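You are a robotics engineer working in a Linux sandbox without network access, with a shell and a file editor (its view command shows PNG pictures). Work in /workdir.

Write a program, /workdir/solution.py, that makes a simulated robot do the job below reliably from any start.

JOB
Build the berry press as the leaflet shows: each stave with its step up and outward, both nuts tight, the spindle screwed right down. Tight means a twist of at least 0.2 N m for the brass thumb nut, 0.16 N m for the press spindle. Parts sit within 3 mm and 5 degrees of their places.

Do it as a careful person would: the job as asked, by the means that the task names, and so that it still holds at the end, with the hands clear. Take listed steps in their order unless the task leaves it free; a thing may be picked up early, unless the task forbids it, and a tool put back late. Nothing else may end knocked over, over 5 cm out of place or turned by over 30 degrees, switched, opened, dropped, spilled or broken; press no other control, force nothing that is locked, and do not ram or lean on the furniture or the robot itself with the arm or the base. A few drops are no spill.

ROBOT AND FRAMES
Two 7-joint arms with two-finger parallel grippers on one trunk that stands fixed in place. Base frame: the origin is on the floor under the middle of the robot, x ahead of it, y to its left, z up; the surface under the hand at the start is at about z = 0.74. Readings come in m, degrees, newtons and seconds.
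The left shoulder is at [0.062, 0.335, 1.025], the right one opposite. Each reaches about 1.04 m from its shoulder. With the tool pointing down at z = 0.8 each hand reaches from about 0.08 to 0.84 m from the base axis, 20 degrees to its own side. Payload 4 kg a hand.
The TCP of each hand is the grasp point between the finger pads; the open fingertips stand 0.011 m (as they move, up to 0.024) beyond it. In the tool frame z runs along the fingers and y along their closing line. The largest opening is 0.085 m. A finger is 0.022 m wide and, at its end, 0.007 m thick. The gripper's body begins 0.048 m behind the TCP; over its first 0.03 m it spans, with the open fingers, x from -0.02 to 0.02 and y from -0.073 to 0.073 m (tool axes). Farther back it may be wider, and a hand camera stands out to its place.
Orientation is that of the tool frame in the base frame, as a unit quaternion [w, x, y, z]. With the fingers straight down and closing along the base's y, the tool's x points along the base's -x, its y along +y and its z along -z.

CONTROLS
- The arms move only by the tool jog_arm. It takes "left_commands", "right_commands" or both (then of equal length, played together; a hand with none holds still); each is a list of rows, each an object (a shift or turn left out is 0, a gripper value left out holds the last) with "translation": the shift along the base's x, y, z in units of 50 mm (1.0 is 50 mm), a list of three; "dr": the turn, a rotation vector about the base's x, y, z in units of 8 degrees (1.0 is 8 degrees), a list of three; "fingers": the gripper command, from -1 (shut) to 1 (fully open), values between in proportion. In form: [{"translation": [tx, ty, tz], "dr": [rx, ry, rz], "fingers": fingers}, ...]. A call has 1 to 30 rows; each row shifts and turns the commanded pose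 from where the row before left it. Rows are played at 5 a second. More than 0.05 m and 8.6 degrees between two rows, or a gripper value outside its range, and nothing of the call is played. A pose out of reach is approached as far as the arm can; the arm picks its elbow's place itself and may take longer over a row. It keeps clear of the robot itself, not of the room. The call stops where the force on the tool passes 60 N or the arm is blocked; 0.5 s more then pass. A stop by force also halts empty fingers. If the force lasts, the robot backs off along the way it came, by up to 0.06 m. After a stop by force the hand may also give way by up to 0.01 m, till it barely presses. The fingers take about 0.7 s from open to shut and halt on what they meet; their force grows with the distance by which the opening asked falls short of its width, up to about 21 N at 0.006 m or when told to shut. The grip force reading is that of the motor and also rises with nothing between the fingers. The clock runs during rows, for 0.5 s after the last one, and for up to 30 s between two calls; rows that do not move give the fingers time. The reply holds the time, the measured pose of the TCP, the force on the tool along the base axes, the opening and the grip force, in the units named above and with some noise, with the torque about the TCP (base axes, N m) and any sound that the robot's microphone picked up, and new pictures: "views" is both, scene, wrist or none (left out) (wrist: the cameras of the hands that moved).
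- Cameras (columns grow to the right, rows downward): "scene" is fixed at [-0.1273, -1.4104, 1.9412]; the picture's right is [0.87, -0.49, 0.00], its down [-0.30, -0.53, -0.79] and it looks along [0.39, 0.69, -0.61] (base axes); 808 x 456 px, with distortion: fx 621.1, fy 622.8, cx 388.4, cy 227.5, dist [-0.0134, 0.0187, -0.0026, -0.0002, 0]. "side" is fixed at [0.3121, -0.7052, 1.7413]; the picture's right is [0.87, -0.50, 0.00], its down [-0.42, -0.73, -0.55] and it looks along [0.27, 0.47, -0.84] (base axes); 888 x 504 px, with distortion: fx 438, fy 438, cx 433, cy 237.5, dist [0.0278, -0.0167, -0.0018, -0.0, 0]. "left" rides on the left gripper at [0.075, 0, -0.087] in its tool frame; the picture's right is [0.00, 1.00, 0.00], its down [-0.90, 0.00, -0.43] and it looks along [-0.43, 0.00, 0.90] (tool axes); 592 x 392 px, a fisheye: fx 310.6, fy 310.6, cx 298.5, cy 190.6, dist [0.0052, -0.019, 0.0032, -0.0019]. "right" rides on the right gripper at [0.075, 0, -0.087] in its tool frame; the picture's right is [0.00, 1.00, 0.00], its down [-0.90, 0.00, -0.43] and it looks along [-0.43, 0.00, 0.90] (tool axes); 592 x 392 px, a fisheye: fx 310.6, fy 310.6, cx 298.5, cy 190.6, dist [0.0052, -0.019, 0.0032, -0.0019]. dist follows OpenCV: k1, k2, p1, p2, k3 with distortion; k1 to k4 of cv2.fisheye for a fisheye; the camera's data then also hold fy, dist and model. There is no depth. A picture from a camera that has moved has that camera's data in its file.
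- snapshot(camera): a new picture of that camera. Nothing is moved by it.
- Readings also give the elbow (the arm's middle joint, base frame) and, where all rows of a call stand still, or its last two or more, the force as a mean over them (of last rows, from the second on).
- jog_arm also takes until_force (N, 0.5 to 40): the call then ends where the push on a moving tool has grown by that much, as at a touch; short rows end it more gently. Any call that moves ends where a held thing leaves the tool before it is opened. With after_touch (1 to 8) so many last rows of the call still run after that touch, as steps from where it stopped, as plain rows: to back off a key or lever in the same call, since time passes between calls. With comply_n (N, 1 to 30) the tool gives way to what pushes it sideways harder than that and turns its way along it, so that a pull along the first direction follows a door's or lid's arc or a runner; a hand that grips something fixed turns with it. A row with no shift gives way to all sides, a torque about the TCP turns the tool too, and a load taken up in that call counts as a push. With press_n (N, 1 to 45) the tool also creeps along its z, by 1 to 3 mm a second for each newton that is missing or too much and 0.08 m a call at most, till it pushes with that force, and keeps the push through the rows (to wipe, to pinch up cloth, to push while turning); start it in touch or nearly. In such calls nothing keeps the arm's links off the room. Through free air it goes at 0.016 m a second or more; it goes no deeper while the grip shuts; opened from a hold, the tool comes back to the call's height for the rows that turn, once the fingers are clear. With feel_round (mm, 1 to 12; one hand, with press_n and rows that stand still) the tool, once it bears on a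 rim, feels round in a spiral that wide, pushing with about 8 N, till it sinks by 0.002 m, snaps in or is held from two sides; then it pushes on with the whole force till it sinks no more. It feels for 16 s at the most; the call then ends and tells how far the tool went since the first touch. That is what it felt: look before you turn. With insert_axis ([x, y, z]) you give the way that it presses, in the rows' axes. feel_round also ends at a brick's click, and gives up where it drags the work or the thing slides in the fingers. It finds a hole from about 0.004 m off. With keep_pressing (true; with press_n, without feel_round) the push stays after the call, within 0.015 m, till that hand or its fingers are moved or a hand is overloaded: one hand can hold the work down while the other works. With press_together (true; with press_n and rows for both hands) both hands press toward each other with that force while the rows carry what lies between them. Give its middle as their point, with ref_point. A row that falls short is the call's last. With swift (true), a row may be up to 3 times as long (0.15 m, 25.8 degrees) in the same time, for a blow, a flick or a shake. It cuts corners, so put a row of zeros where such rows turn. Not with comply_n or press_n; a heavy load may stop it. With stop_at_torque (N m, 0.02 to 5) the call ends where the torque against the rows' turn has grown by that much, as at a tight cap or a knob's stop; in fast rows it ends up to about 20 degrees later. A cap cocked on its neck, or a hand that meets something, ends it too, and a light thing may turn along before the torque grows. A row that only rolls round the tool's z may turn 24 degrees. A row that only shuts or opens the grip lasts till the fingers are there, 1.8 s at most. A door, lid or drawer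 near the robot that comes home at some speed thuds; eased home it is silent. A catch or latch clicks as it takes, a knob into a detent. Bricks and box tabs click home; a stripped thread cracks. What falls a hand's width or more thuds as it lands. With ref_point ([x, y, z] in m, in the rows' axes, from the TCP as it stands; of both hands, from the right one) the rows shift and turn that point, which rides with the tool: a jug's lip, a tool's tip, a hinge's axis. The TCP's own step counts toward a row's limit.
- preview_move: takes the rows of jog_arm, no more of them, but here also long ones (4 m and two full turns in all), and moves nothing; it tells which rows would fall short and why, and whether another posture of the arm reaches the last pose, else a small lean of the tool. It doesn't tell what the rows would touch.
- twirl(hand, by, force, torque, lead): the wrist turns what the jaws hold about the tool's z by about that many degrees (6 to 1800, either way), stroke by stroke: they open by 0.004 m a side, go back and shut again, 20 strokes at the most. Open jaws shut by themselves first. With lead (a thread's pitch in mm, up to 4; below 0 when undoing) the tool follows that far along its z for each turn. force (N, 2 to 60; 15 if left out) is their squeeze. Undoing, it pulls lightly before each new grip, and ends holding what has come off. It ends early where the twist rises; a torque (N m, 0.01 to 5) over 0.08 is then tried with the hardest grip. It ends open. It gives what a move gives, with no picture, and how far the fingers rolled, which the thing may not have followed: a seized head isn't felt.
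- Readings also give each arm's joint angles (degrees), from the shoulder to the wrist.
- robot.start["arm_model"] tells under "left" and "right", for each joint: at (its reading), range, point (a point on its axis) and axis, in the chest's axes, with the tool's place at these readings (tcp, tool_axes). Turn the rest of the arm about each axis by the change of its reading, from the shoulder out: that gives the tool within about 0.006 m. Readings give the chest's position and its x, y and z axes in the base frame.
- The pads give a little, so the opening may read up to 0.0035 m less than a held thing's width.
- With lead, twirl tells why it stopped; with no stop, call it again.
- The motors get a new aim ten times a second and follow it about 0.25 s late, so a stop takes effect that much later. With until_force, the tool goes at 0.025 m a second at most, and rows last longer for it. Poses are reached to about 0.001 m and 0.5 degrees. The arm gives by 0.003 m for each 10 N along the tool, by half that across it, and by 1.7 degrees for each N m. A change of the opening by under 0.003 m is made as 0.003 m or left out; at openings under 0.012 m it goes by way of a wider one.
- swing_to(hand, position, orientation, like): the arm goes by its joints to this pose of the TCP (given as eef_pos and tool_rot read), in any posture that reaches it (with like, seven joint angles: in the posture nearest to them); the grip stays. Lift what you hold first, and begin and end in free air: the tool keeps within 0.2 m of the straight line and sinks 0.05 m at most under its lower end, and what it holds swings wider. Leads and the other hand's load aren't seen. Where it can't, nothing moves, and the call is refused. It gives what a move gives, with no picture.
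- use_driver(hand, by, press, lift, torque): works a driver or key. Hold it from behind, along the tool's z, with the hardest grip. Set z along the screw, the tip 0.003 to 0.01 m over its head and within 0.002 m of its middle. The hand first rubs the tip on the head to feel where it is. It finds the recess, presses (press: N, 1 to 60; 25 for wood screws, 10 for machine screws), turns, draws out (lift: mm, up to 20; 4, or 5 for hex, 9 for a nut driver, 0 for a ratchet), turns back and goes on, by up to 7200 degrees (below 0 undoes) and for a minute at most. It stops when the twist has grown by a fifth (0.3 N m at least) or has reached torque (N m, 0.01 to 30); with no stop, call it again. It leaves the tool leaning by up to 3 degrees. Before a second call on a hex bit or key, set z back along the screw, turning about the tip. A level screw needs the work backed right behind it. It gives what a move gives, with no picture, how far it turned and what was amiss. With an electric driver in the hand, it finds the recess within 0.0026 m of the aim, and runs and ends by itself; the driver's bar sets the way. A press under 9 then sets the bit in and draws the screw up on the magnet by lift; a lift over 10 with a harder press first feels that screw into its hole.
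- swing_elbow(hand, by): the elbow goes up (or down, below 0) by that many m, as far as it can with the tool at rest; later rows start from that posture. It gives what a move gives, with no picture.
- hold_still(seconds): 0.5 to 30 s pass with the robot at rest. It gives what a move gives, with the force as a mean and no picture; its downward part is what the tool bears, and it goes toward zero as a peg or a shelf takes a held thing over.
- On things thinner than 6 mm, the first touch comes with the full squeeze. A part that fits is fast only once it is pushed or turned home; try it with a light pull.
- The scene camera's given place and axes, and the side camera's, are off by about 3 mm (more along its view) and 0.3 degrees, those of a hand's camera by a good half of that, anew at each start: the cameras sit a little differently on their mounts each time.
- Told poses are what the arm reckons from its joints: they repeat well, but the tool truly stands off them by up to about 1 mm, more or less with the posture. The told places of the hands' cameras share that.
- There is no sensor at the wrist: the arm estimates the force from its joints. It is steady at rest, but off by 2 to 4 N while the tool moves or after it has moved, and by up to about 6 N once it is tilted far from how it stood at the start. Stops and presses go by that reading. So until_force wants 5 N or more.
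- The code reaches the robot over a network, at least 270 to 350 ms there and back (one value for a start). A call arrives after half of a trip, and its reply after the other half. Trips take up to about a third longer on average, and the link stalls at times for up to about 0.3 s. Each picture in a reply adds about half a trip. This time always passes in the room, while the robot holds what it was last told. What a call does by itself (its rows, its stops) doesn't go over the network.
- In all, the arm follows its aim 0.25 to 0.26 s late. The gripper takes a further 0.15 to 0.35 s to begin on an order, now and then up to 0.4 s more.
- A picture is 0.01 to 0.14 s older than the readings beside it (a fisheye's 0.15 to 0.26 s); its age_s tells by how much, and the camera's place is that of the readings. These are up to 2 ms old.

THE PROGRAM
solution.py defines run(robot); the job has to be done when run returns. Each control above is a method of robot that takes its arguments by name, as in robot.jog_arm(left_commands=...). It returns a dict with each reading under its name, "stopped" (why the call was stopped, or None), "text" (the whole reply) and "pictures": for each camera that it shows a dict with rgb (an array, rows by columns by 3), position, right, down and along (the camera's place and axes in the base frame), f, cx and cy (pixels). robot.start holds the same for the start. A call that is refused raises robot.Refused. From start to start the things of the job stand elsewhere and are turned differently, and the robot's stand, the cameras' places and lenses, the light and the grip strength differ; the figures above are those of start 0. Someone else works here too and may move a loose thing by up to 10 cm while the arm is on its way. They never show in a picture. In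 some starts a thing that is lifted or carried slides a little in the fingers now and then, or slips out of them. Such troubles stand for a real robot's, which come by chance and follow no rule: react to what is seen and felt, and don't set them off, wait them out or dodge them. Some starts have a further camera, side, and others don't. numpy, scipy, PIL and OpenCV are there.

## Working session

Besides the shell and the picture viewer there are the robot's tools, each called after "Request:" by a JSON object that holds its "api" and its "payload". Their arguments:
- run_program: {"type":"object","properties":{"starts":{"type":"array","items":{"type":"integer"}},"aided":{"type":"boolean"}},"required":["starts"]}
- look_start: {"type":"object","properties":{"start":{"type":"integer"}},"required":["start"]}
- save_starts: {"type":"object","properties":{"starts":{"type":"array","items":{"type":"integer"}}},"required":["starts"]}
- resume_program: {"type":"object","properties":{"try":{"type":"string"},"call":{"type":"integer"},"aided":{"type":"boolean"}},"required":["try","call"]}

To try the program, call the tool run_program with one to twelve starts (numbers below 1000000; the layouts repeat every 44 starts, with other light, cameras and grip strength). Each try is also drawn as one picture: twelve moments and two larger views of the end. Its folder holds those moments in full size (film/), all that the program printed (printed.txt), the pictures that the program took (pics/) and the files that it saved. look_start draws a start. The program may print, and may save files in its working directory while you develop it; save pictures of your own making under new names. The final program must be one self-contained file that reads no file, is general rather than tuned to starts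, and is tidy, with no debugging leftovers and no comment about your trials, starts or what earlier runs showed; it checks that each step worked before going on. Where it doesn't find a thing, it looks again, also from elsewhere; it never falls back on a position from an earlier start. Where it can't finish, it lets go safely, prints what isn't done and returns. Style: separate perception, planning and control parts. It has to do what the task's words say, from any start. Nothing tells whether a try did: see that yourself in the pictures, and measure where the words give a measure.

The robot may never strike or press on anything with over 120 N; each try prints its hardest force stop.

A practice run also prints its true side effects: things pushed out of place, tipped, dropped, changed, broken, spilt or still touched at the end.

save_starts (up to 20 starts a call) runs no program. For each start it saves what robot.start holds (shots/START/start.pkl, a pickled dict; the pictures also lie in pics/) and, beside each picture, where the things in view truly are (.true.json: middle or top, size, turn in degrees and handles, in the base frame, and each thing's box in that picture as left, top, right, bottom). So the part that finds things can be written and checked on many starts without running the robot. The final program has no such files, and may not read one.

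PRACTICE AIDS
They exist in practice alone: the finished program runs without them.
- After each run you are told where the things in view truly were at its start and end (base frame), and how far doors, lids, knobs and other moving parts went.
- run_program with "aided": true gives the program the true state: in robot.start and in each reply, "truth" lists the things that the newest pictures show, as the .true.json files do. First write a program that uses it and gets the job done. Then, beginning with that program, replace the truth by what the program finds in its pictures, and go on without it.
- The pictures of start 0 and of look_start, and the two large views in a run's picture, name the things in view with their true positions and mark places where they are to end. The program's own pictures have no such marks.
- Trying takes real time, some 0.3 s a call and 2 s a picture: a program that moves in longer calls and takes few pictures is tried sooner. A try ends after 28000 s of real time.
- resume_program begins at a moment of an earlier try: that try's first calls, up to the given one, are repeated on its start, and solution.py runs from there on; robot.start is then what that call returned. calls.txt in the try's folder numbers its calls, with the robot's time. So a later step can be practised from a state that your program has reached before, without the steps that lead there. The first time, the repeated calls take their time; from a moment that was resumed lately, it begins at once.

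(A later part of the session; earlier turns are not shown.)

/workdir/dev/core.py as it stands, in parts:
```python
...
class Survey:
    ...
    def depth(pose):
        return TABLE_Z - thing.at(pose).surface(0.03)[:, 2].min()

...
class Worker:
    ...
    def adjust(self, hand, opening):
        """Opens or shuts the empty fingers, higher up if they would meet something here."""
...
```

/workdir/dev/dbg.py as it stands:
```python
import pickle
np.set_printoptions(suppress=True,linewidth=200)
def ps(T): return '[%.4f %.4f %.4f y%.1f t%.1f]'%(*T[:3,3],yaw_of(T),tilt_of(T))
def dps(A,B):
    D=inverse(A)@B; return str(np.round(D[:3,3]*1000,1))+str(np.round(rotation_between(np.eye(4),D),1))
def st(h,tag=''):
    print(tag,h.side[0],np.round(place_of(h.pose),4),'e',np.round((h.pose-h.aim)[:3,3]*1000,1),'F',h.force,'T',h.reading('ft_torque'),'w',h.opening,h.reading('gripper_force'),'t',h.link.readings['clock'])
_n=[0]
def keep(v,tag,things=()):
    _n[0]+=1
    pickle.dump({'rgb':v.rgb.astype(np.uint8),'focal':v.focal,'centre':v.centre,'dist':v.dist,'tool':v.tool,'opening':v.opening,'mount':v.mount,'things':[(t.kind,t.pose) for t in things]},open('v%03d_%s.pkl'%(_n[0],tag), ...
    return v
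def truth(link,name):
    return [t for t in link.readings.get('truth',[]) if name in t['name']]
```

```bash
cd /workdir
for s in 0 28 11; do echo "## $s"; grep -h "STATE\|plan_move\|plan_drag\|TROUBLE\|RESULT\|FLIPPED\|SOUND\|MISSING \['" runs/064_start$s/log.txt | cut -c1-150; done
```

```text
## 0
[54] plan_move beam [0.5590 -0.0774 0.7400 y95.6 t0.0] -> ('left', '[0.5780 0.4130 0.8600 y26.6 t90.0]')
[81] STATE beam [0.5779 0.4114 0.8601 y-120.7 t90.2]
[81] plan_move beam [0.5779 0.4114 0.8601 y-120.7 t90.2] -> ('left', '[0.5570 0.4440 0.7620 y150.0 t180.0]')
[104] STATE beam [0.5579 0.4446 0.7620 y150.0 t180.0]
[104] FLIPPED
[104] plan_move beam [0.5579 0.4446 0.7620 y150.0 t180.0] -> ('left', '[0.5570 0.4550 0.8600 y26.6 t90.0]')
[128] STATE beam [0.5562 0.4563 0.8600 y-89.6 t90.0]
[128] plan_move beam [0.5562 0.4563 0.8600 y-89.6 t90.0] -> ('left', '[0.5570 0.4650 0.7400 y-30.0 t0.0]')
[154] STATE beam [0.5585 0.4646 0.7400 y149.7 t0.0]
[154] RESULT True
[154] plan_move beam [0.5585 0.4646 0.7400 y149.7 t0.0] -> ('left', '[0.5625 0.4555 0.8600 y-123.4 t90.0]')
[179] STATE beam [0.5621 0.4566 0.8600 y120.3 t90.0]
[179] plan_move beam [0.5621 0.4566 0.8600 y120.3 t90.0] -> None
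[179] plan_drag left [0.5533 0.4668 1.0072 y30.0 t180.0] [0.035 0.    0.   ]
[195] plan_move beam [0.5615 0.4565 0.8600 y120.2 t90.0] -> None
[195] plan_drag left [0.5527 0.4667 1.0072 y30.0 t180.0] [0.035 0.    0.   ]
[210] plan_move beam [0.5623 0.4569 0.8600 y122.4 t90.0] -> None
[210] plan_drag left [0.5532 0.4667 1.0072 y30.0 t180.0] [0.035 0.    0.   ]
[226] TROUBLE no hand can move the beam < persist <lambda> flips until set_aside
[252] survey  MISSING ['beam']
[262] STATE beam [0.5631 0.4567 0.8600 y-57.4 t90.0]
[262] plan_move beam [0.5631 0.4567 0.8600 y-57.4 t90.0] -> None
[262] plan_drag left [0.5539 0.4666 1.0072 y30.0 t180.0] [0.035 0.    0.   ]
[278] plan_move beam [0.5624 0.4570 0.8600 y123.0 t90.0] -> None
[278] plan_drag left [0.5531 0.4668 1.0072 y30.0 t180.0] [0.035 0.    0.   ]
[294] plan_move beam [0.5619 0.4567 0.8600 y121.1 t90.0] -> None
[294] plan_drag left [0.5530 0.4668 1.0072 y30.0 t180.0] [0.035 0.    0.   ]
[308] TROUBLE no hand can move the beam < persist <lambda> flips until set_aside
[335] survey  MISSING ['beam']
[346] STATE beam [0.5626 0.4568 0.8600 y121.4 t90.0]
[346] plan_move beam [0.5626 0.4568 0.8600 y121.4 t90.0] -> None
[346] plan_drag left [0.5537 0.4668 1.0072 y30.0 t180.0] [0.035 0.    0.   ]
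[361] plan_move beam [0.5621 0.4568 0.8600 y-59.2 t90.0] -> None
[361] plan_drag left [0.5532 0.4669 1.0072 y30.0 t180.0] [0.035 0.    0.   ]
[376] plan_move beam [0.5621 0.4570 0.8600 y121.3 t90.0] -> None
[376] plan_drag left [0.5531 0.4671 1.0072 y30.0 t180.0] [0.035 0.    0.   ]
[391] TROUBLE no hand can move the beam < persist <lambda> flips until set_aside
[418] survey  MISSING ['beam']
[429] STATE beam [0.5626 0.4569 0.8600 y121.8 t90.0]
[429] plan_move beam [0.5626 0.4569 0.8600 y121.8 t90.0] -> None
[429] plan_drag left [0.5536 0.4668 1.0072 y30.0 t180.0] [0.035 0.    0.   ]
[443] plan_move beam [0.5621 0.4569 0.8600 y-57.6 t90.0] -> None
[443] plan_drag left [0.5530 0.4667 1.0072 y30.0 t180.0] [0.035 0.    0.   ]
[458] plan_move beam [0.5622 0.4570 0.8600 y-58.0 t90.0] -> None
[458] plan_drag left [0.5532 0.4669 1.0072 y30.0 t180.0] [0.035 0.    0.   ]
[472] TROUBLE no hand can move the beam < persist <lambda> flips until set_aside
[499] survey  MISSING ['beam']
[509] STATE beam [0.5627 0.4570 0.8600 y122.0 t90.0]
[509] FLIPPED
[509] plan_move beam [0.5627 0.4570 0.8600 y122.0 t90.0] -> ('left', '[0.5570 0.4650 0.7400 y-90.0 t0.0]')
[536] STATE beam [0.5569 0.4665 0.7400 y-90.2 t0.0]
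[536] RESULT True
## 28
[54] plan_move beam [0.3903 0.0101 0.7400 y91.2 t0.0] -> ('right', '[0.3525 -0.5965 0.8600 y-120.0 t90.0]')
[83] STATE beam [0.3529 -0.5973 0.8600 y-121.0 t90.0]
[83] plan_move beam [0.3529 -0.5973 0.8600 y-121.0 t90.0] -> ('right', '[0.5150 -0.5850 0.7620 y30.0 t180.0]')
[107] STATE beam [0.5148 -0.5843 0.7620 y-150.0 t180.0]
[107] FLIPPED
[107] plan_move beam [0.5148 -0.5843 0.7620 y-150.0 t180.0] -> ('right', '[0.4885 -0.6155 0.8600 y176.6 t90.0]')
[134] STATE beam [0.4880 -0.6163 0.8600 y58.9 t90.0]
[134] plan_move beam [0.4880 -0.6163 0.8600 y58.9 t90.0] -> ('right', '[0.5360 -0.5430 0.7400 y30.0 t0.0]')
[162] STATE beam [0.5359 -0.5416 0.7400 y30.1 t0.0]
[162] RESULT True
[162] plan_move beam [0.5359 -0.5416 0.7400 y30.1 t0.0] -> ('right', '[0.4995 -0.5965 0.8600 y-120.0 t90.0]')
[186] STATE beam [0.5006 -0.5974 0.8600 y-120.7 t90.0]
[186] plan_move beam [0.5006 -0.5974 0.8600 y-120.7 t90.0] -> None
[186] plan_drag right [0.4959 -0.6100 1.0072 y-30.0 t180.0] [0.035 0.    0.   ]
[202] plan_move beam [0.5003 -0.5965 0.8600 y-120.9 t90.0] -> None
[202] plan_drag right [0.4956 -0.6091 1.0072 y-30.0 t180.0] [0.035 0.    0.   ]
[218] plan_move beam [0.5006 -0.5967 0.8600 y-121.2 t90.0] -> None
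[218] plan_drag right [0.4959 -0.6092 1.0072 y-30.0 t180.0] [0.035 0.    0.   ]
[234] TROUBLE no hand can move the beam < persist <lambda> flips until set_aside
[261] survey  MISSING ['beam']
[270] STATE beam [0.5017 -0.5973 0.8600 y-124.8 t90.0]
[270] plan_move beam [0.5017 -0.5973 0.8600 y-124.8 t90.0] -> None
[270] plan_drag right [0.4961 -0.6096 1.0072 y-30.0 t180.0] [0.035 0.    0.   ]
[286] plan_move beam [0.5009 -0.5968 0.8600 y-122.9 t90.0] -> None
[286] plan_drag right [0.4957 -0.6092 1.0072 y-30.0 t180.0] [0.035 0.    0.   ]
[301] plan_move beam [0.5009 -0.5968 0.8600 y-123.9 t90.0] -> None
[301] plan_drag right [0.4955 -0.6092 1.0072 y-30.0 t180.0] [0.035 0.    0.   ]
[317] TROUBLE no hand can move the beam < persist <lambda> flips until set_aside
[344] survey  MISSING ['beam']
[355] STATE beam None
[355] TROUBLE the beam has not been found < <lambda> flips until set_aside __getitem__
[382] survey  MISSING ['beam']
[393] STATE beam None
[393] TROUBLE the beam has not been found < <lambda> flips until set_aside __getitem__
[420] survey  MISSING ['beam']
[429] STATE beam [0.5016 -0.5977 0.8600 y-124.0 t90.0]
[429] FLIPPED
[429] plan_move beam [0.5016 -0.5977 0.8600 y-124.0 t90.0] -> ('right', '[0.5360 -0.5430 0.7400 y30.0 t0.0]')
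[457] STATE beam [0.5370 -0.5413 0.7400 y30.1 t0.0]
[457] RESULT True
## 11
[28] survey base[0.6666 -0.0677 0.7400 y-92.1 t0.0] leaflet[0.8532 -0.0175 0.7400 y1.6 t0.0] pan[0.6434 0.1844 0.7400 y-84.7 t0.0] beam[0.5046 -0.0478
[28] TROUBLE not seen: stave 1, stave 2, stave 3, stave 4, stave 5, stave 6, stave 7, stave 8, stave 9, stave 10, spindle, nut 1, nut 2 < run persist 
[81] plan_move beam [0.5046 -0.0478 0.7400 y90.1 t0.0] -> ('right', '[0.4255 -0.7415 0.8600 y60.0 t90.0]')
[108] STATE beam [0.4264 -0.7400 0.8600 y-121.1 t90.0]
[108] plan_move beam [0.4264 -0.7400 0.8600 y-121.1 t90.0] -> ('right', '[0.5360 -0.7110 0.7620 y0.0 t180.0]')
[121] TROUBLE the beam is not seen in the fingers < flips until set_aside set_down measure_load
[125] TROUBLE the beam is not seen in the fingers < until clear_hands withdraw put_away measure_load
[155] survey  MISSING ['beam']
[164] STATE beam [0.5916 -0.7079 0.7620 y2.2 t180.0]
[164] FLIPPED
[164] plan_move beam [0.5916 -0.7079 0.7620 y2.2 t180.0] -> ('right', '[0.4365 -0.7225 0.8600 y-120.0 t90.0]')
[191] STATE beam [0.4375 -0.7207 0.8600 y-121.0 t90.0]
[191] plan_move beam [0.4375 -0.7207 0.8600 y-121.0 t90.0] -> ('right', '[0.5360 -0.6690 0.7400 y30.0 t0.0]')
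[217] STATE beam [0.5375 -0.6693 0.7400 y30.0 t0.0]
[217] RESULT True
[217] plan_move beam [0.5375 -0.6693 0.7400 y30.0 t0.0] -> ('right', '[0.4255 -0.7415 0.8600 y60.0 t90.0]')
[243] STATE beam [0.4360 -0.7216 0.8600 y59.1 t90.0]
[243] plan_move beam [0.4360 -0.7216 0.8600 y59.1 t90.0] -> None
[243] plan_drag right [0.4313 -0.7342 1.0072 y-60.0 t180.0] [0.03  0.017 0.   ]
[268] plan_move beam [0.4933 -0.5926 0.7620 y-112.6 t180.0] -> None
[268] plan_drag right [0.4911 -0.5917 0.7892 y-30.0 t180.0] [ 0.061 -0.035  0.   ]
[283] plan_move beam [0.5431 -0.6247 0.7620 y89.7 t180.0] -> None
[283] plan_drag right [0.5455 -0.6247 0.7892 y-30.0 t180.0] [0.07 0.   0.  ]
[298] TROUBLE no hand can move the beam < persist <lambda> flips until set_aside
[325] survey spindle[0.6560 -0.5191 0.7460 y-174.8 t86.7] MISSING ['beam']
[334] STATE beam [0.5935 -0.6292 0.7620 y-68.7 t180.0]
[334] plan_move beam [0.5935 -0.6292 0.7620 y-68.7 t180.0] -> None
[334] plan_drag right [0.5912 -0.6301 0.7892 y-30.0 t180.0] [-0.07  0.    0.  ]
[349] plan_move beam [0.5296 -0.6323 0.7620 y-67.7 t180.0] -> None
[349] plan_drag right [0.5274 -0.6332 0.7892 y-30.0 t180.0] [-0.035  0.     0.   ]
[365] plan_move beam [0.4925 -0.6442 0.7678 y-66.9 t134.1] -> ('right', '[0.5305 -0.6995 0.7570 y-30.0 t90.0]')
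[373] TROUBLE the fingers did not get hold of the beam < until set_aside take close_on close_on
[400] survey  MISSING ['beam']
[409] STATE beam [0.4842 -0.6390 0.7620 y107.3 t180.0]
[409] plan_move beam [0.4842 -0.6390 0.7620 y107.3 t180.0] -> None
[409] plan_drag right [0.4865 -0.6383 0.7892 y-30.0 t180.0] [0.03  0.017 0.   ]
[425] plan_move beam [0.5120 -0.6252 0.7620 y-73.6 t180.0] -> None
[425] plan_drag right [0.5097 -0.6259 0.7892 y-30.0 t180.0] [-0.035  0.     0.   ]
[441] plan_move beam [0.4733 -0.6286 0.7681 y104.7 t133.2] -> ('right', '[0.5305 -0.6995 0.7570 y150.0 t90.0]')
[444] TROUBLE the beam is not seen where it was < until set_aside take reach_for measure
[471] survey  MISSING ['beam']
[480] STATE beam [0.4740 -0.6809 0.7620 y-76.5 t180.0]
[480] plan_move beam [0.4740 -0.6809 0.7620 y-76.5 t180.0] -> None
[480] plan_drag right [0.4716 -0.6815 0.7892 y-30.0 t180.0] [0.   0.07 0.  ]
[495] plan_move beam [0.4662 -0.6154 0.7687 y-75.4 t133.3] -> ('right', '[0.5305 -0.6995 0.7570 y-30.0 t90.0]')
[503] TROUBLE the fingers did not get hold of the beam < until set_aside take close_on close_on
[531] survey  MISSING ['beam']
[540] STATE beam [0.4602 -0.6185 0.7620 y111.6 t180.0]
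[540] FLIPPED
[540] plan_move beam [0.4602 -0.6185 0.7620 y111.6 t180.0] -> ('right', '[0.4255 -0.6365 0.8600 y176.6 t90.0]')
[568] STATE beam [0.4262 -0.6392 0.8600 y-119.8 t90.0]
[568] plan_move beam [0.4262 -0.6392 0.8600 y-119.8 t90.0] -> ('right', '[0.4310 -0.6270 0.7400 y90.0 t0.0]')
[592] STATE beam [0.4318 -0.6290 0.7400 y89.9 t0.0]
[592] RESULT True
```

```bash
cd /workdir; wc -l src/*; cat mk.sh; cat build.py
```

```text
   275 src/a_geometry.py
   133 src/b_shapes.py
   291 src/c_vision.py
   509 src/d_scene.py
   516 src/e_planning.py
   188 src/f_control.py
   331 src/g_skills.py
   363 src/h_job.py
  2606 total
#!/bin/bash
# usage: mk.sh [RUN:START step] [LAST]
cd /workdir; : > /tmp/opt.py
if [ -n "$1" ] && [ "$1" != "-" ]; then d=$(printf %03d ${1%:*})_start${1#*:}; echo "RESUME=('$d','$2')" >> /tmp/opt.py; echo $d $(grep -h "saved $2 " runs/$d/log.txt | tail -1); fi
[ -n "$3" ] && echo "LAST=$3" >> /tmp/opt.py
python3 build.py dev/dbg.py dev/h/common.py dev/h/full.py /tmp/opt.py $EXTRA; python3 -m pyflakes dev/core.py 2>/dev/null
import sys, glob
parts=sorted(glob.glob('/workdir/src/[a-z]_*.py'))
text=''.join(open(p).read() for p in parts)
open('/workdir/dev/core.py','w').write(text)
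for extra in sys.argv[1:]: text+='\n\n'+open(extra).read()
open('/workdir/solution.py','w').write(text)
```

```bash
cd /workdir; cat src/h_job.py
```

```text
# =====================================================================================
# The job
# =====================================================================================

ATTEMPTS = 12
REAR_SLOTS, FRONT_SLOTS = (3, 4, 5, 6, 7), (8, 9, 0, 1, 2)
NUT_SEAT = BASE_TOP + POST_HEIGHT + BEAM_HEIGHT
SPINDLE_SEAT = BASE_TOP + PAN_PLATE + STAMP_HEIGHT
NUT_TORQUE, SPINDLE_TORQUE = 0.33, 0.22
# How far a tall part may have slid in the fingers unseen.
SLIDE = 0.022


class Job(Worker):
    """The leaflet's steps. Each can be taken again after a mishap."""

    def steps(self):
        return [("finding the parts", self.find_parts),
                ("placing the base", self.place_base),
                ("the pan", self.fit_pan),
                ("checking the cameras", self.check_cameras),
                *((f"the stave in slot {slot + 1}", functools.partial(self.fit_stave, slot)) for slot in REAR_SLOTS + FRONT_SLOTS),
                ("the hoop", self.fit_hoop),
                ("the stamp", self.fit_stamp),
                *((f"post {k + 1}", functools.partial(self.fit_post, rod)) for k, rod in enumerate(RODS)),
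                ("the beam", self.fit_beam),
                *((f"{verb} nut {k + 1}", functools.partial(step, rod)) for k, rod in enumerate(RODS)
                  for verb, step in (("starting", self.start_nut), ("tightening", self.tighten_nut))),
                ("starting the spindle", self.start_spindle),
                ("screwing the spindle down", self.screw_spindle)]

    def persist(self, step):
        """Takes a step; after a mishap it sorts things out and tries again."""
        self.tried_grips = []
        for attempt in range(ATTEMPTS):
            try:
                if attempt:
                    self.clear_hands()
                    self.survey()
                return step()
            except Trouble as trouble:
                print(f"Trouble: {trouble}.")
        raise Trouble(f"it failed {ATTEMPTS} times")

    # ---- What the steps share

    def nearest(self, names):
        """Of these parts, the one whose fitting was begun, or else the loose one that is nearest to a shoulder."""
        if self.scene.handled in set(names) - self.scene.fitted:
            return self.scene.handled
        loose = [name for name in names if name in self.scene.things and name not in self.scene.fitted]
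        if not loose:
            raise Trouble(f"no loose {kind_of(names[0])} has been found")
        return min(loose, key=lambda name: min(gap(self.scene[name].pose, frame(place)) for place in SHOULDER.values()))

    def obtain(self, name, reference, place, rise, turn=0.0):
        """Gets a part into the hand that can bring it to `place`, which is given in the frame of
        the thing `reference`. Gives that hand, and the place turned so that it suits the grip."""
        places = turns_of(place, kind_of(name))
        for _ in range(6):
            points = self.scene.obstacles(name)
            goals = [self.scene[reference].pose @ place for place in places]

            def placing(side, grip):
                return choose_goal(side, grip, goals, rise, points, turn=turn)

            side, grip = choose_grip(self.scene[name], fitting_grips(kind_of(name)), points,
                                     lambda s, g: placing(s, g)[1], self.tried_grips)
            if side is not None:
                hand, index = self.use(side), placing(side, grip)[0]
                if kind_of(name) != "stave":
                    self.measure(reference, self.look_round(hand, self.sighting_point(reference, goals[index])))
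                self.take(hand, name, grip)
                return hand, places[index]
            self.set_aside(name)
        raise Trouble(f"no hand can bring the {name} to its place")

    def sighting_point(self, reference, goal):
        height = {"base": ROD_TOP - 0.05, "pan": PAN_PLATE, "beam": BEAM_HEIGHT}[reference]
        return np.array([*goal[:2, 3], self.scene[reference].pose[2, 3] + height])

    def line_up(self, hand, reference, place, height):
        """Looks from this height over a place at the load and at what it goes on. Gives the load's goal."""
        goal = self.scene[reference].pose @ place
        self.travel(hand, raised(hand.pose_for(goal), height))
        view = hand.look()
        self.measure_load(hand, [view])
        fit = locate(self.scene[reference], [view], [*self.scene.others(reference), hand.carried])
        if fit.count >= 30 and (fit.support < 0.25 or gap(fit.pose, self.scene[reference].pose) > 0.01):
            raise Trouble(f"the {reference} is not seen where it was")
        return goal

    def insert(self, name, reference, place, entry, slack=0.003):
        """Fits a part that has to find its way in at the height `entry` over its place. Gives the hand."""
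        hand, place = self.obtain(name, reference, place, entry + 0.016)
        goal = self.seat(hand, lambda: self.line_up(hand, reference, place, entry + 0.016), entry, max(entry - 0.008, entry / 2))
        self.bottom_out(hand, goal, slack)
        self.leave(hand, goal)
        return hand

    def leave(self, hand, goal):
        """Lets go of a part in its place and checks that it stays there."""
        name = hand.load_name
        self.let_go(hand, goal, HOVER)
        if presence(self.scene[name], [hand.look()], self.scene.others(name)) < 0.25:
            raise Trouble(f"the {name} did not stay in its place")
        self.scene.fitted.add(name)

    def drop_in(self, hand, goal, spots):
        """Lets a part slide down the last of the way by itself. Looks from two sides whether it has,
        and rubs on the highest of these spots on it if it has not."""
        name, height = hand.load_name, hand.carried.pose[2, 3] - goal[2, 3]
        self.let_go(hand, goal, HOVER)
        for _ in range(4):
            views = self.look_round(hand, apply(goal, spots).mean(axis=0))
            fit = locate_hanging(self.scene[name], views, self.scene.others(name), height)
            if not fit.good(0.35):
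                raise Trouble(f"the {name} did not stay in its place")
            tops = apply(fit.pose, spots)
            over = tops[:, 2] - apply(goal, spots)[:, 2]
            if over.mean() < 0.005:
                self.scene.fitted.add(name)
                return
            self.rub_on(hand, tops[over.argmax()])
        self.scene[name].pose = fit.pose
        raise Trouble(f"the {name} does not go all the way down")

    # ---- The steps

    def find_parts(self):
        if not self.surveys:
            for hand in self.hands.values():
                self.swing_clear(hand)
            self.survey()
        missing = [name for name in ("base", "leaflet", *LOOSE) if name not in self.scene.things and name != "block"]
        if missing and self.surveys < 3:
            raise Trouble(f"not seen: {', '.join(missing)}")
        near, far = sorted(SHOULDER, key=lambda side: gap(frame(SHOULDER[side]), self.scene["pan"].pose))
        self.calibrate(self.use(near))
        with contextlib.suppress(Trouble):
            self.calibrate(self.use(far))
        rack = self.scene["rack"]
        fit = locate_rack(rack, self.look_about(apply(rack.pose, (0, 0, STAVE_STEP))))
        if not fit.good(0.35):
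            raise Trouble("the rack is not seen where it was")
        self.scene.put("rack", fit.pose)

    def place_base(self):
        """Brings the base to where both hands can reach all of the press."""
        base = self.scene["base"]
        self.measure("base", self.look_round(self.use("left"), apply(base.pose, (0, 0, 0.1)), 0.3))
        site, names = choose_site(self.scene)
        if site is not base.pose:
            kept_clear = np.vstack([base.at(blend(base.pose, site, share)).surface() for share in (0.5, 1)])
            for name in names:
                self.set_aside(name, kept_clear)
            self.carry_base(site)

    def fit_pan(self):
        """The pins leave the pan some play; it is set down again if it is far off their middle."""
        for allowed in (0.0012, 0.0016, 0.003):
            self.scene.fitted.discard("pan")
            hand = self.insert("pan", "base", ON_BASE, PIN_HEIGHT)
            views = self.look_round(hand, apply(self.scene["pan"].pose, (0, 0, PAN_PLATE)), 0.3)
            self.measure("base", views)
            self.measure("pan", views)
            miss = inverse(self.scene["base"].pose @ ON_BASE) @ self.scene["pan"].pose
            if max(gap(miss, np.eye(4)), SLOT_RADIUS * abs(math.radians(yaw_of(miss)))) < allowed:
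                return
        raise Trouble("the pan is off the middle of the base")

    def check_cameras(self):
        for side in SHOULDER:
            self.calibrate(self.use(side))

    def fit_stave(self, slot):
        hand, place = self.obtain(self.nearest(STAVES), "pan", PAN_SLOTS[slot], 0.1)
        pan = self.scene["pan"]

        def line_up():
            goal = pan.pose @ place
            lookout = raised(hand.pose_for(goal), STAVE_LENGTH + 0.012)
            self.travel(hand, shifted(lookout, (place_of(pan.pose) - place_of(goal) + 0.02 * lookout[:3, 0]) * (1, 1, 0)))
            view = hand.look()
            self.measure_load(hand, [view])
            if abs(apply(hand.load.pose, (TAB_MIDDLE, 0, STAVE_STEP))[1]) > 0.0027:
                hand.load.pose = hand.load.pose @ frame(yaw=180)
                raise Trouble("the stave is the wrong way round in the fingers")
            self.measure("pan", [view])
            goal = pan.pose @ place
            hand.move(raised(hand.pose_for(goal), STAVE_LENGTH + 0.008), raised(hand.pose_for(goal), 0.03), pace=STEADY)
            return goal

        goal = self.seat(hand, line_up, PAN_PLATE - SLOT_FLOOR, 0.012)
        self.bottom_out(hand, goal, 0.008)
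        self.leave(hand, goal)

    def fit_hoop(self):
        """The inner finger stops on the staves' tops; from there the hoop slides down onto their steps."""
        lift = 0.014
        hand, place = self.obtain("hoop", "pan", frame((0, 0, SLOT_FLOOR + STAVE_STEP + lift)), 0.03)
        goal = self.seat(hand, lambda: self.line_up(hand, "pan", place, 0.03), STAVE_LENGTH - STAVE_STEP - lift, 0.002)
        self.drop_in(hand, raised(goal, -lift), ring(HOOP_RADIUS + 0.005, HOOP_HEIGHT, 10))

    def fit_stamp(self):
        self.insert("stamp", "pan", frame((0, 0, PAN_PLATE)), SLOT_FLOOR + STAVE_LENGTH - PAN_PLATE, SLIDE)

    def fit_post(self, rod):
        self.insert(self.nearest(POSTS), "base", ON_BASE @ rod, ROD_TOP - BASE_TOP, SLIDE)

    def fit_beam(self):
        """The beam tips in the fingers where a rod misses its hole; that end is then tried round about."""
        entry = ROD_TOP - BASE_TOP - POST_HEIGHT
        hand, place = self.obtain("beam", "base", ON_BASE @ frame((0, 0, POST_HEIGHT), 90), entry + 0.016)
        goal = self.line_up(hand, "base", place, entry + 0.016)
        tries = np.zeros(2, int)
        while tries.max() < len(SEARCH):
            ends = apply(goal, BEAM_HOLES) + 0.0012 * SEARCH[tries]
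            hover = raised(hand.pose_for(frame(ends.mean(axis=0), bearing(ends[1] - ends[0]))), entry + 0.003)
            hand.move(raised(hover, 0.003), hover, pace=0.01)
            hand.settle(hover, place_of(hand.load.pose), 0.0006, ROD_Y)
            self.measure_load(hand, [hand.look()])
            before = hand.load.pose
            hand.touch(-0.009 * UP)
            stopped = hand.carried.pose[2, 3] - goal[2, 3] > entry - 0.004
            self.measure_load(hand, [hand.look()])
            risen = apply(hand.carried.pose, BEAM_HOLES)[:, 2] - apply(hand.pose @ before, BEAM_HOLES)[:, 2]
            caught = risen - risen[::-1] > 0.0045
            if not (stopped or caught.any()):
                hand.touch(-0.007 * UP)
                return self.drop_in(hand, goal, 0.7 * BEAM_HOLES + BEAM_HEIGHT * UP)
            tries += caught if caught.any() else 1
            hand.move(raised(hand.aim, 0.016), pace=SLOW)
        raise Trouble("the beam does not go onto the rods")

    def measure_on_thread(self, hand, name):
        """Corrects the height and turn of a nut or the spindle. Gives its height over the table."""
        thing = self.scene[name]
        fit = locate_on_axis(thing, [hand.look()])
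        if not fit.good(0.3):
            raise Trouble(f"the {name} is not seen on its thread")
        thing.pose = frame((*thing.pose[:2, 3], fit.pose[2, 3]), yaw_of(fit.pose))
        return thing.pose[2, 3] - TABLE_Z

    def start_nut(self, rod):
        """Slips a nut over a rod's end, down to where its thread begins."""
        entry = ROD_TOP - THREAD_TOP
        name = self.nearest(NUTS)
        hand, place = self.obtain(name, "base", rod @ frame((0, 0, THREAD_TOP)), entry + 0.03)
        goal = self.seat(hand, lambda: self.line_up(hand, "base", place, entry + 0.025), entry, entry / 2, 0.0007)
        self.bottom_out(hand, goal)
        self.let_go(hand, goal, 0)
        self.measure_on_thread(hand, name)
        self.scene.fitted.add(name)

    def tighten_nut(self, rod):
        axis = self.scene["base"].pose @ rod
        name = min((nut for nut in NUTS if nut in self.scene.fitted), key=lambda nut: gap(self.scene[nut].pose, axis))
        nut = self.scene[name]
        hand = self.use(min(SHOULDER, key=lambda side: gap(self.hands[side].aim, axis) + 0.1 * gap(frame(SHOULDER[side]), axis)))
        grip = Grip((0, 0, 0.003), 0, azimuth(hand.side, place_of(axis)), 0, 0.026, 0.012)
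        hand.set_opening(grip.opening)
        self.travel(hand, raised(frame(place_of(nut.pose)) @ grip.pose, 0.03))
        for _ in range(16):
            height = self.measure_on_thread(hand, name)
            pose = frame(place_of(nut.pose)) @ grip.pose
            hand.move(pose, pace=0.01)
            hand.settle(pose)
            tight = hand.twirl(360 * max(1.0, min(2.5, (height - NUT_SEAT) / NUT_PITCH)), NUT_PITCH, NUT_TORQUE)
            if tight and self.measure_on_thread(hand, name) < NUT_SEAT + 0.004:
                hand.move(raised(hand.aim, HOVER), pace=STEADY)
                return
        raise Trouble(f"the {name} does not get tight")

    def start_spindle(self):
        """Sets the spindle into the bush and turns it till a light pull shows that the thread has caught."""
        turn = -24
        hand, place = self.obtain("spindle", "beam", frame((0, 0, BEAM_HEIGHT)), 0.03, turn)
        goal = self.line_up(hand, "beam", place, 0.03)
        helper = self.partner(hand)
        helper.set_opening(MAX_OPENING)
        side_view = choose_side_view(helper.side, place_of(goal) + 0.02 * UP, yaw_of(goal), helper.body,
                                     self.surroundings(helper), [gripper(hand.pose_for(goal), hand.opening)])
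        if side_view is not None:
            self.travel(helper, side_view)

        def looks():
            return [hand.look(), *([helper.look()] if side_view is not None else [])]

        for offset in SEARCH[:10]:
            hand.move(raised(hand.pose_for(goal), 0.008), pace=0.01)
            self.measure_load(hand, looks())
            hover = raised(hand.pose_for(shifted(goal, 0.0013 * offset)), 0.003)
            hand.move(hover, pace=SLOW)
            hand.settle(hover, place_of(hand.load.pose), 0.0003)
            hand.touch(-0.012 * UP)
            axis = frame(place_of(hand.carried.pose))
            hand.follow([axis @ frame(yaw=turn * share) @ inverse(axis) @ hand.aim for share in (0.25, 0.5, 0.75, 1)])
            low = hand.pose
            hand.go(raised(hand.aim, 0.007), pace=CREEP)
            hand.rest()
            held_back = hand.pose[2, 3] - low[2, 3] < 0.005
            if not held_back:
                self.measure_load(hand, looks())
            if held_back or hand.carried.pose[2, 3] < goal[2, 3] + 0.001:
                hand.go(raised(hand.aim, -0.007), pace=SLOW, until_force=15)
                self.let_go(hand, frame(place_of(goal) - 0.0015 * UP, yaw_of(hand.carried.pose)), HOVER)
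                self.scene.fitted.add("spindle")
                return
        raise Trouble("the spindle's thread does not catch")

    def screw_spindle(self):
        """Turns the spindle by the ends of its bar, half a turn at a time and gently for the last of the way."""
        spindle = self.scene["spindle"]
        hand = self.use(min(SHOULDER, key=lambda side: gap(frame(SHOULDER[side]), spindle.pose)))
        grip = Grip((0, 0, BAR_Z), 0.009, 0, 0, BAR_LENGTH, 0.015)
        middle = azimuth(hand.side, place_of(spindle.pose))

        def wound_back():
            return frame(place_of(spindle.pose), middle + 20 + wrap(yaw_of(spindle.pose) - middle - 20, 180)) @ grip.pose

        self.adjust(hand, grip.opening)
        self.travel(hand, raised(wound_back(), 0.035))
        for _ in range(30):
            way = self.measure_on_thread(hand, "spindle") - SPINDLE_SEAT
            hand.move(wound_back(), pace=0.01)
            hand.settle(wound_back(), tolerance=0.0006)
            hand.set_opening(0)
            if not hand.spans(BAR_LENGTH):
                hand.set_opening(grip.opening)
                raise Trouble("the fingers did not get hold of the spindle's bar")
            start, stroke = hand.pose, wrap(yaw_of(hand.aim) - middle) + 90
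            brisk = np.clip(360 * (way - 0.002) / SPINDLE_PITCH, 0, stroke)
            stopped = (hand.roll(brisk, 20, SPINDLE_PITCH, stop_at_torque=0.45)
                       or hand.roll(stroke - brisk, 2, SPINDLE_PITCH, stop_at_torque=SPINDLE_TORQUE))
            twist = 0.0
            if stopped:
                hand.roll(4, 1)
                twist = hand.twist()
            rolled = (yaw_of(start) - yaw_of(hand.pose) + 20) % 360 - 20
            spindle.pose = spindle.pose @ frame((0, 0, -SPINDLE_PITCH * rolled / 360), -rolled)
            hand.set_opening(grip.opening)
            if stopped and twist - hand.twist() > 0.25 and self.measure_on_thread(hand, "spindle") < SPINDLE_SEAT + 0.002:
                hand.move(raised(hand.aim, 0.04), pace=STEADY)
                return
        raise Trouble("the spindle does not get tight")


def run(robot):
    job = Job(robot)
    steps_left = job.steps()
    try:
        while steps_left:
            job.persist(steps_left[0][1])
            steps_left.pop(0)
        print("The press is built.")
    except Trouble as trouble:
        print(f"Giving up, as {trouble}. Not done: {', '.join(title for title, _ in steps_left)}.")
    for _ in range(3):
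        with contextlib.suppress(Trouble):
            return job.clear_hands()
```

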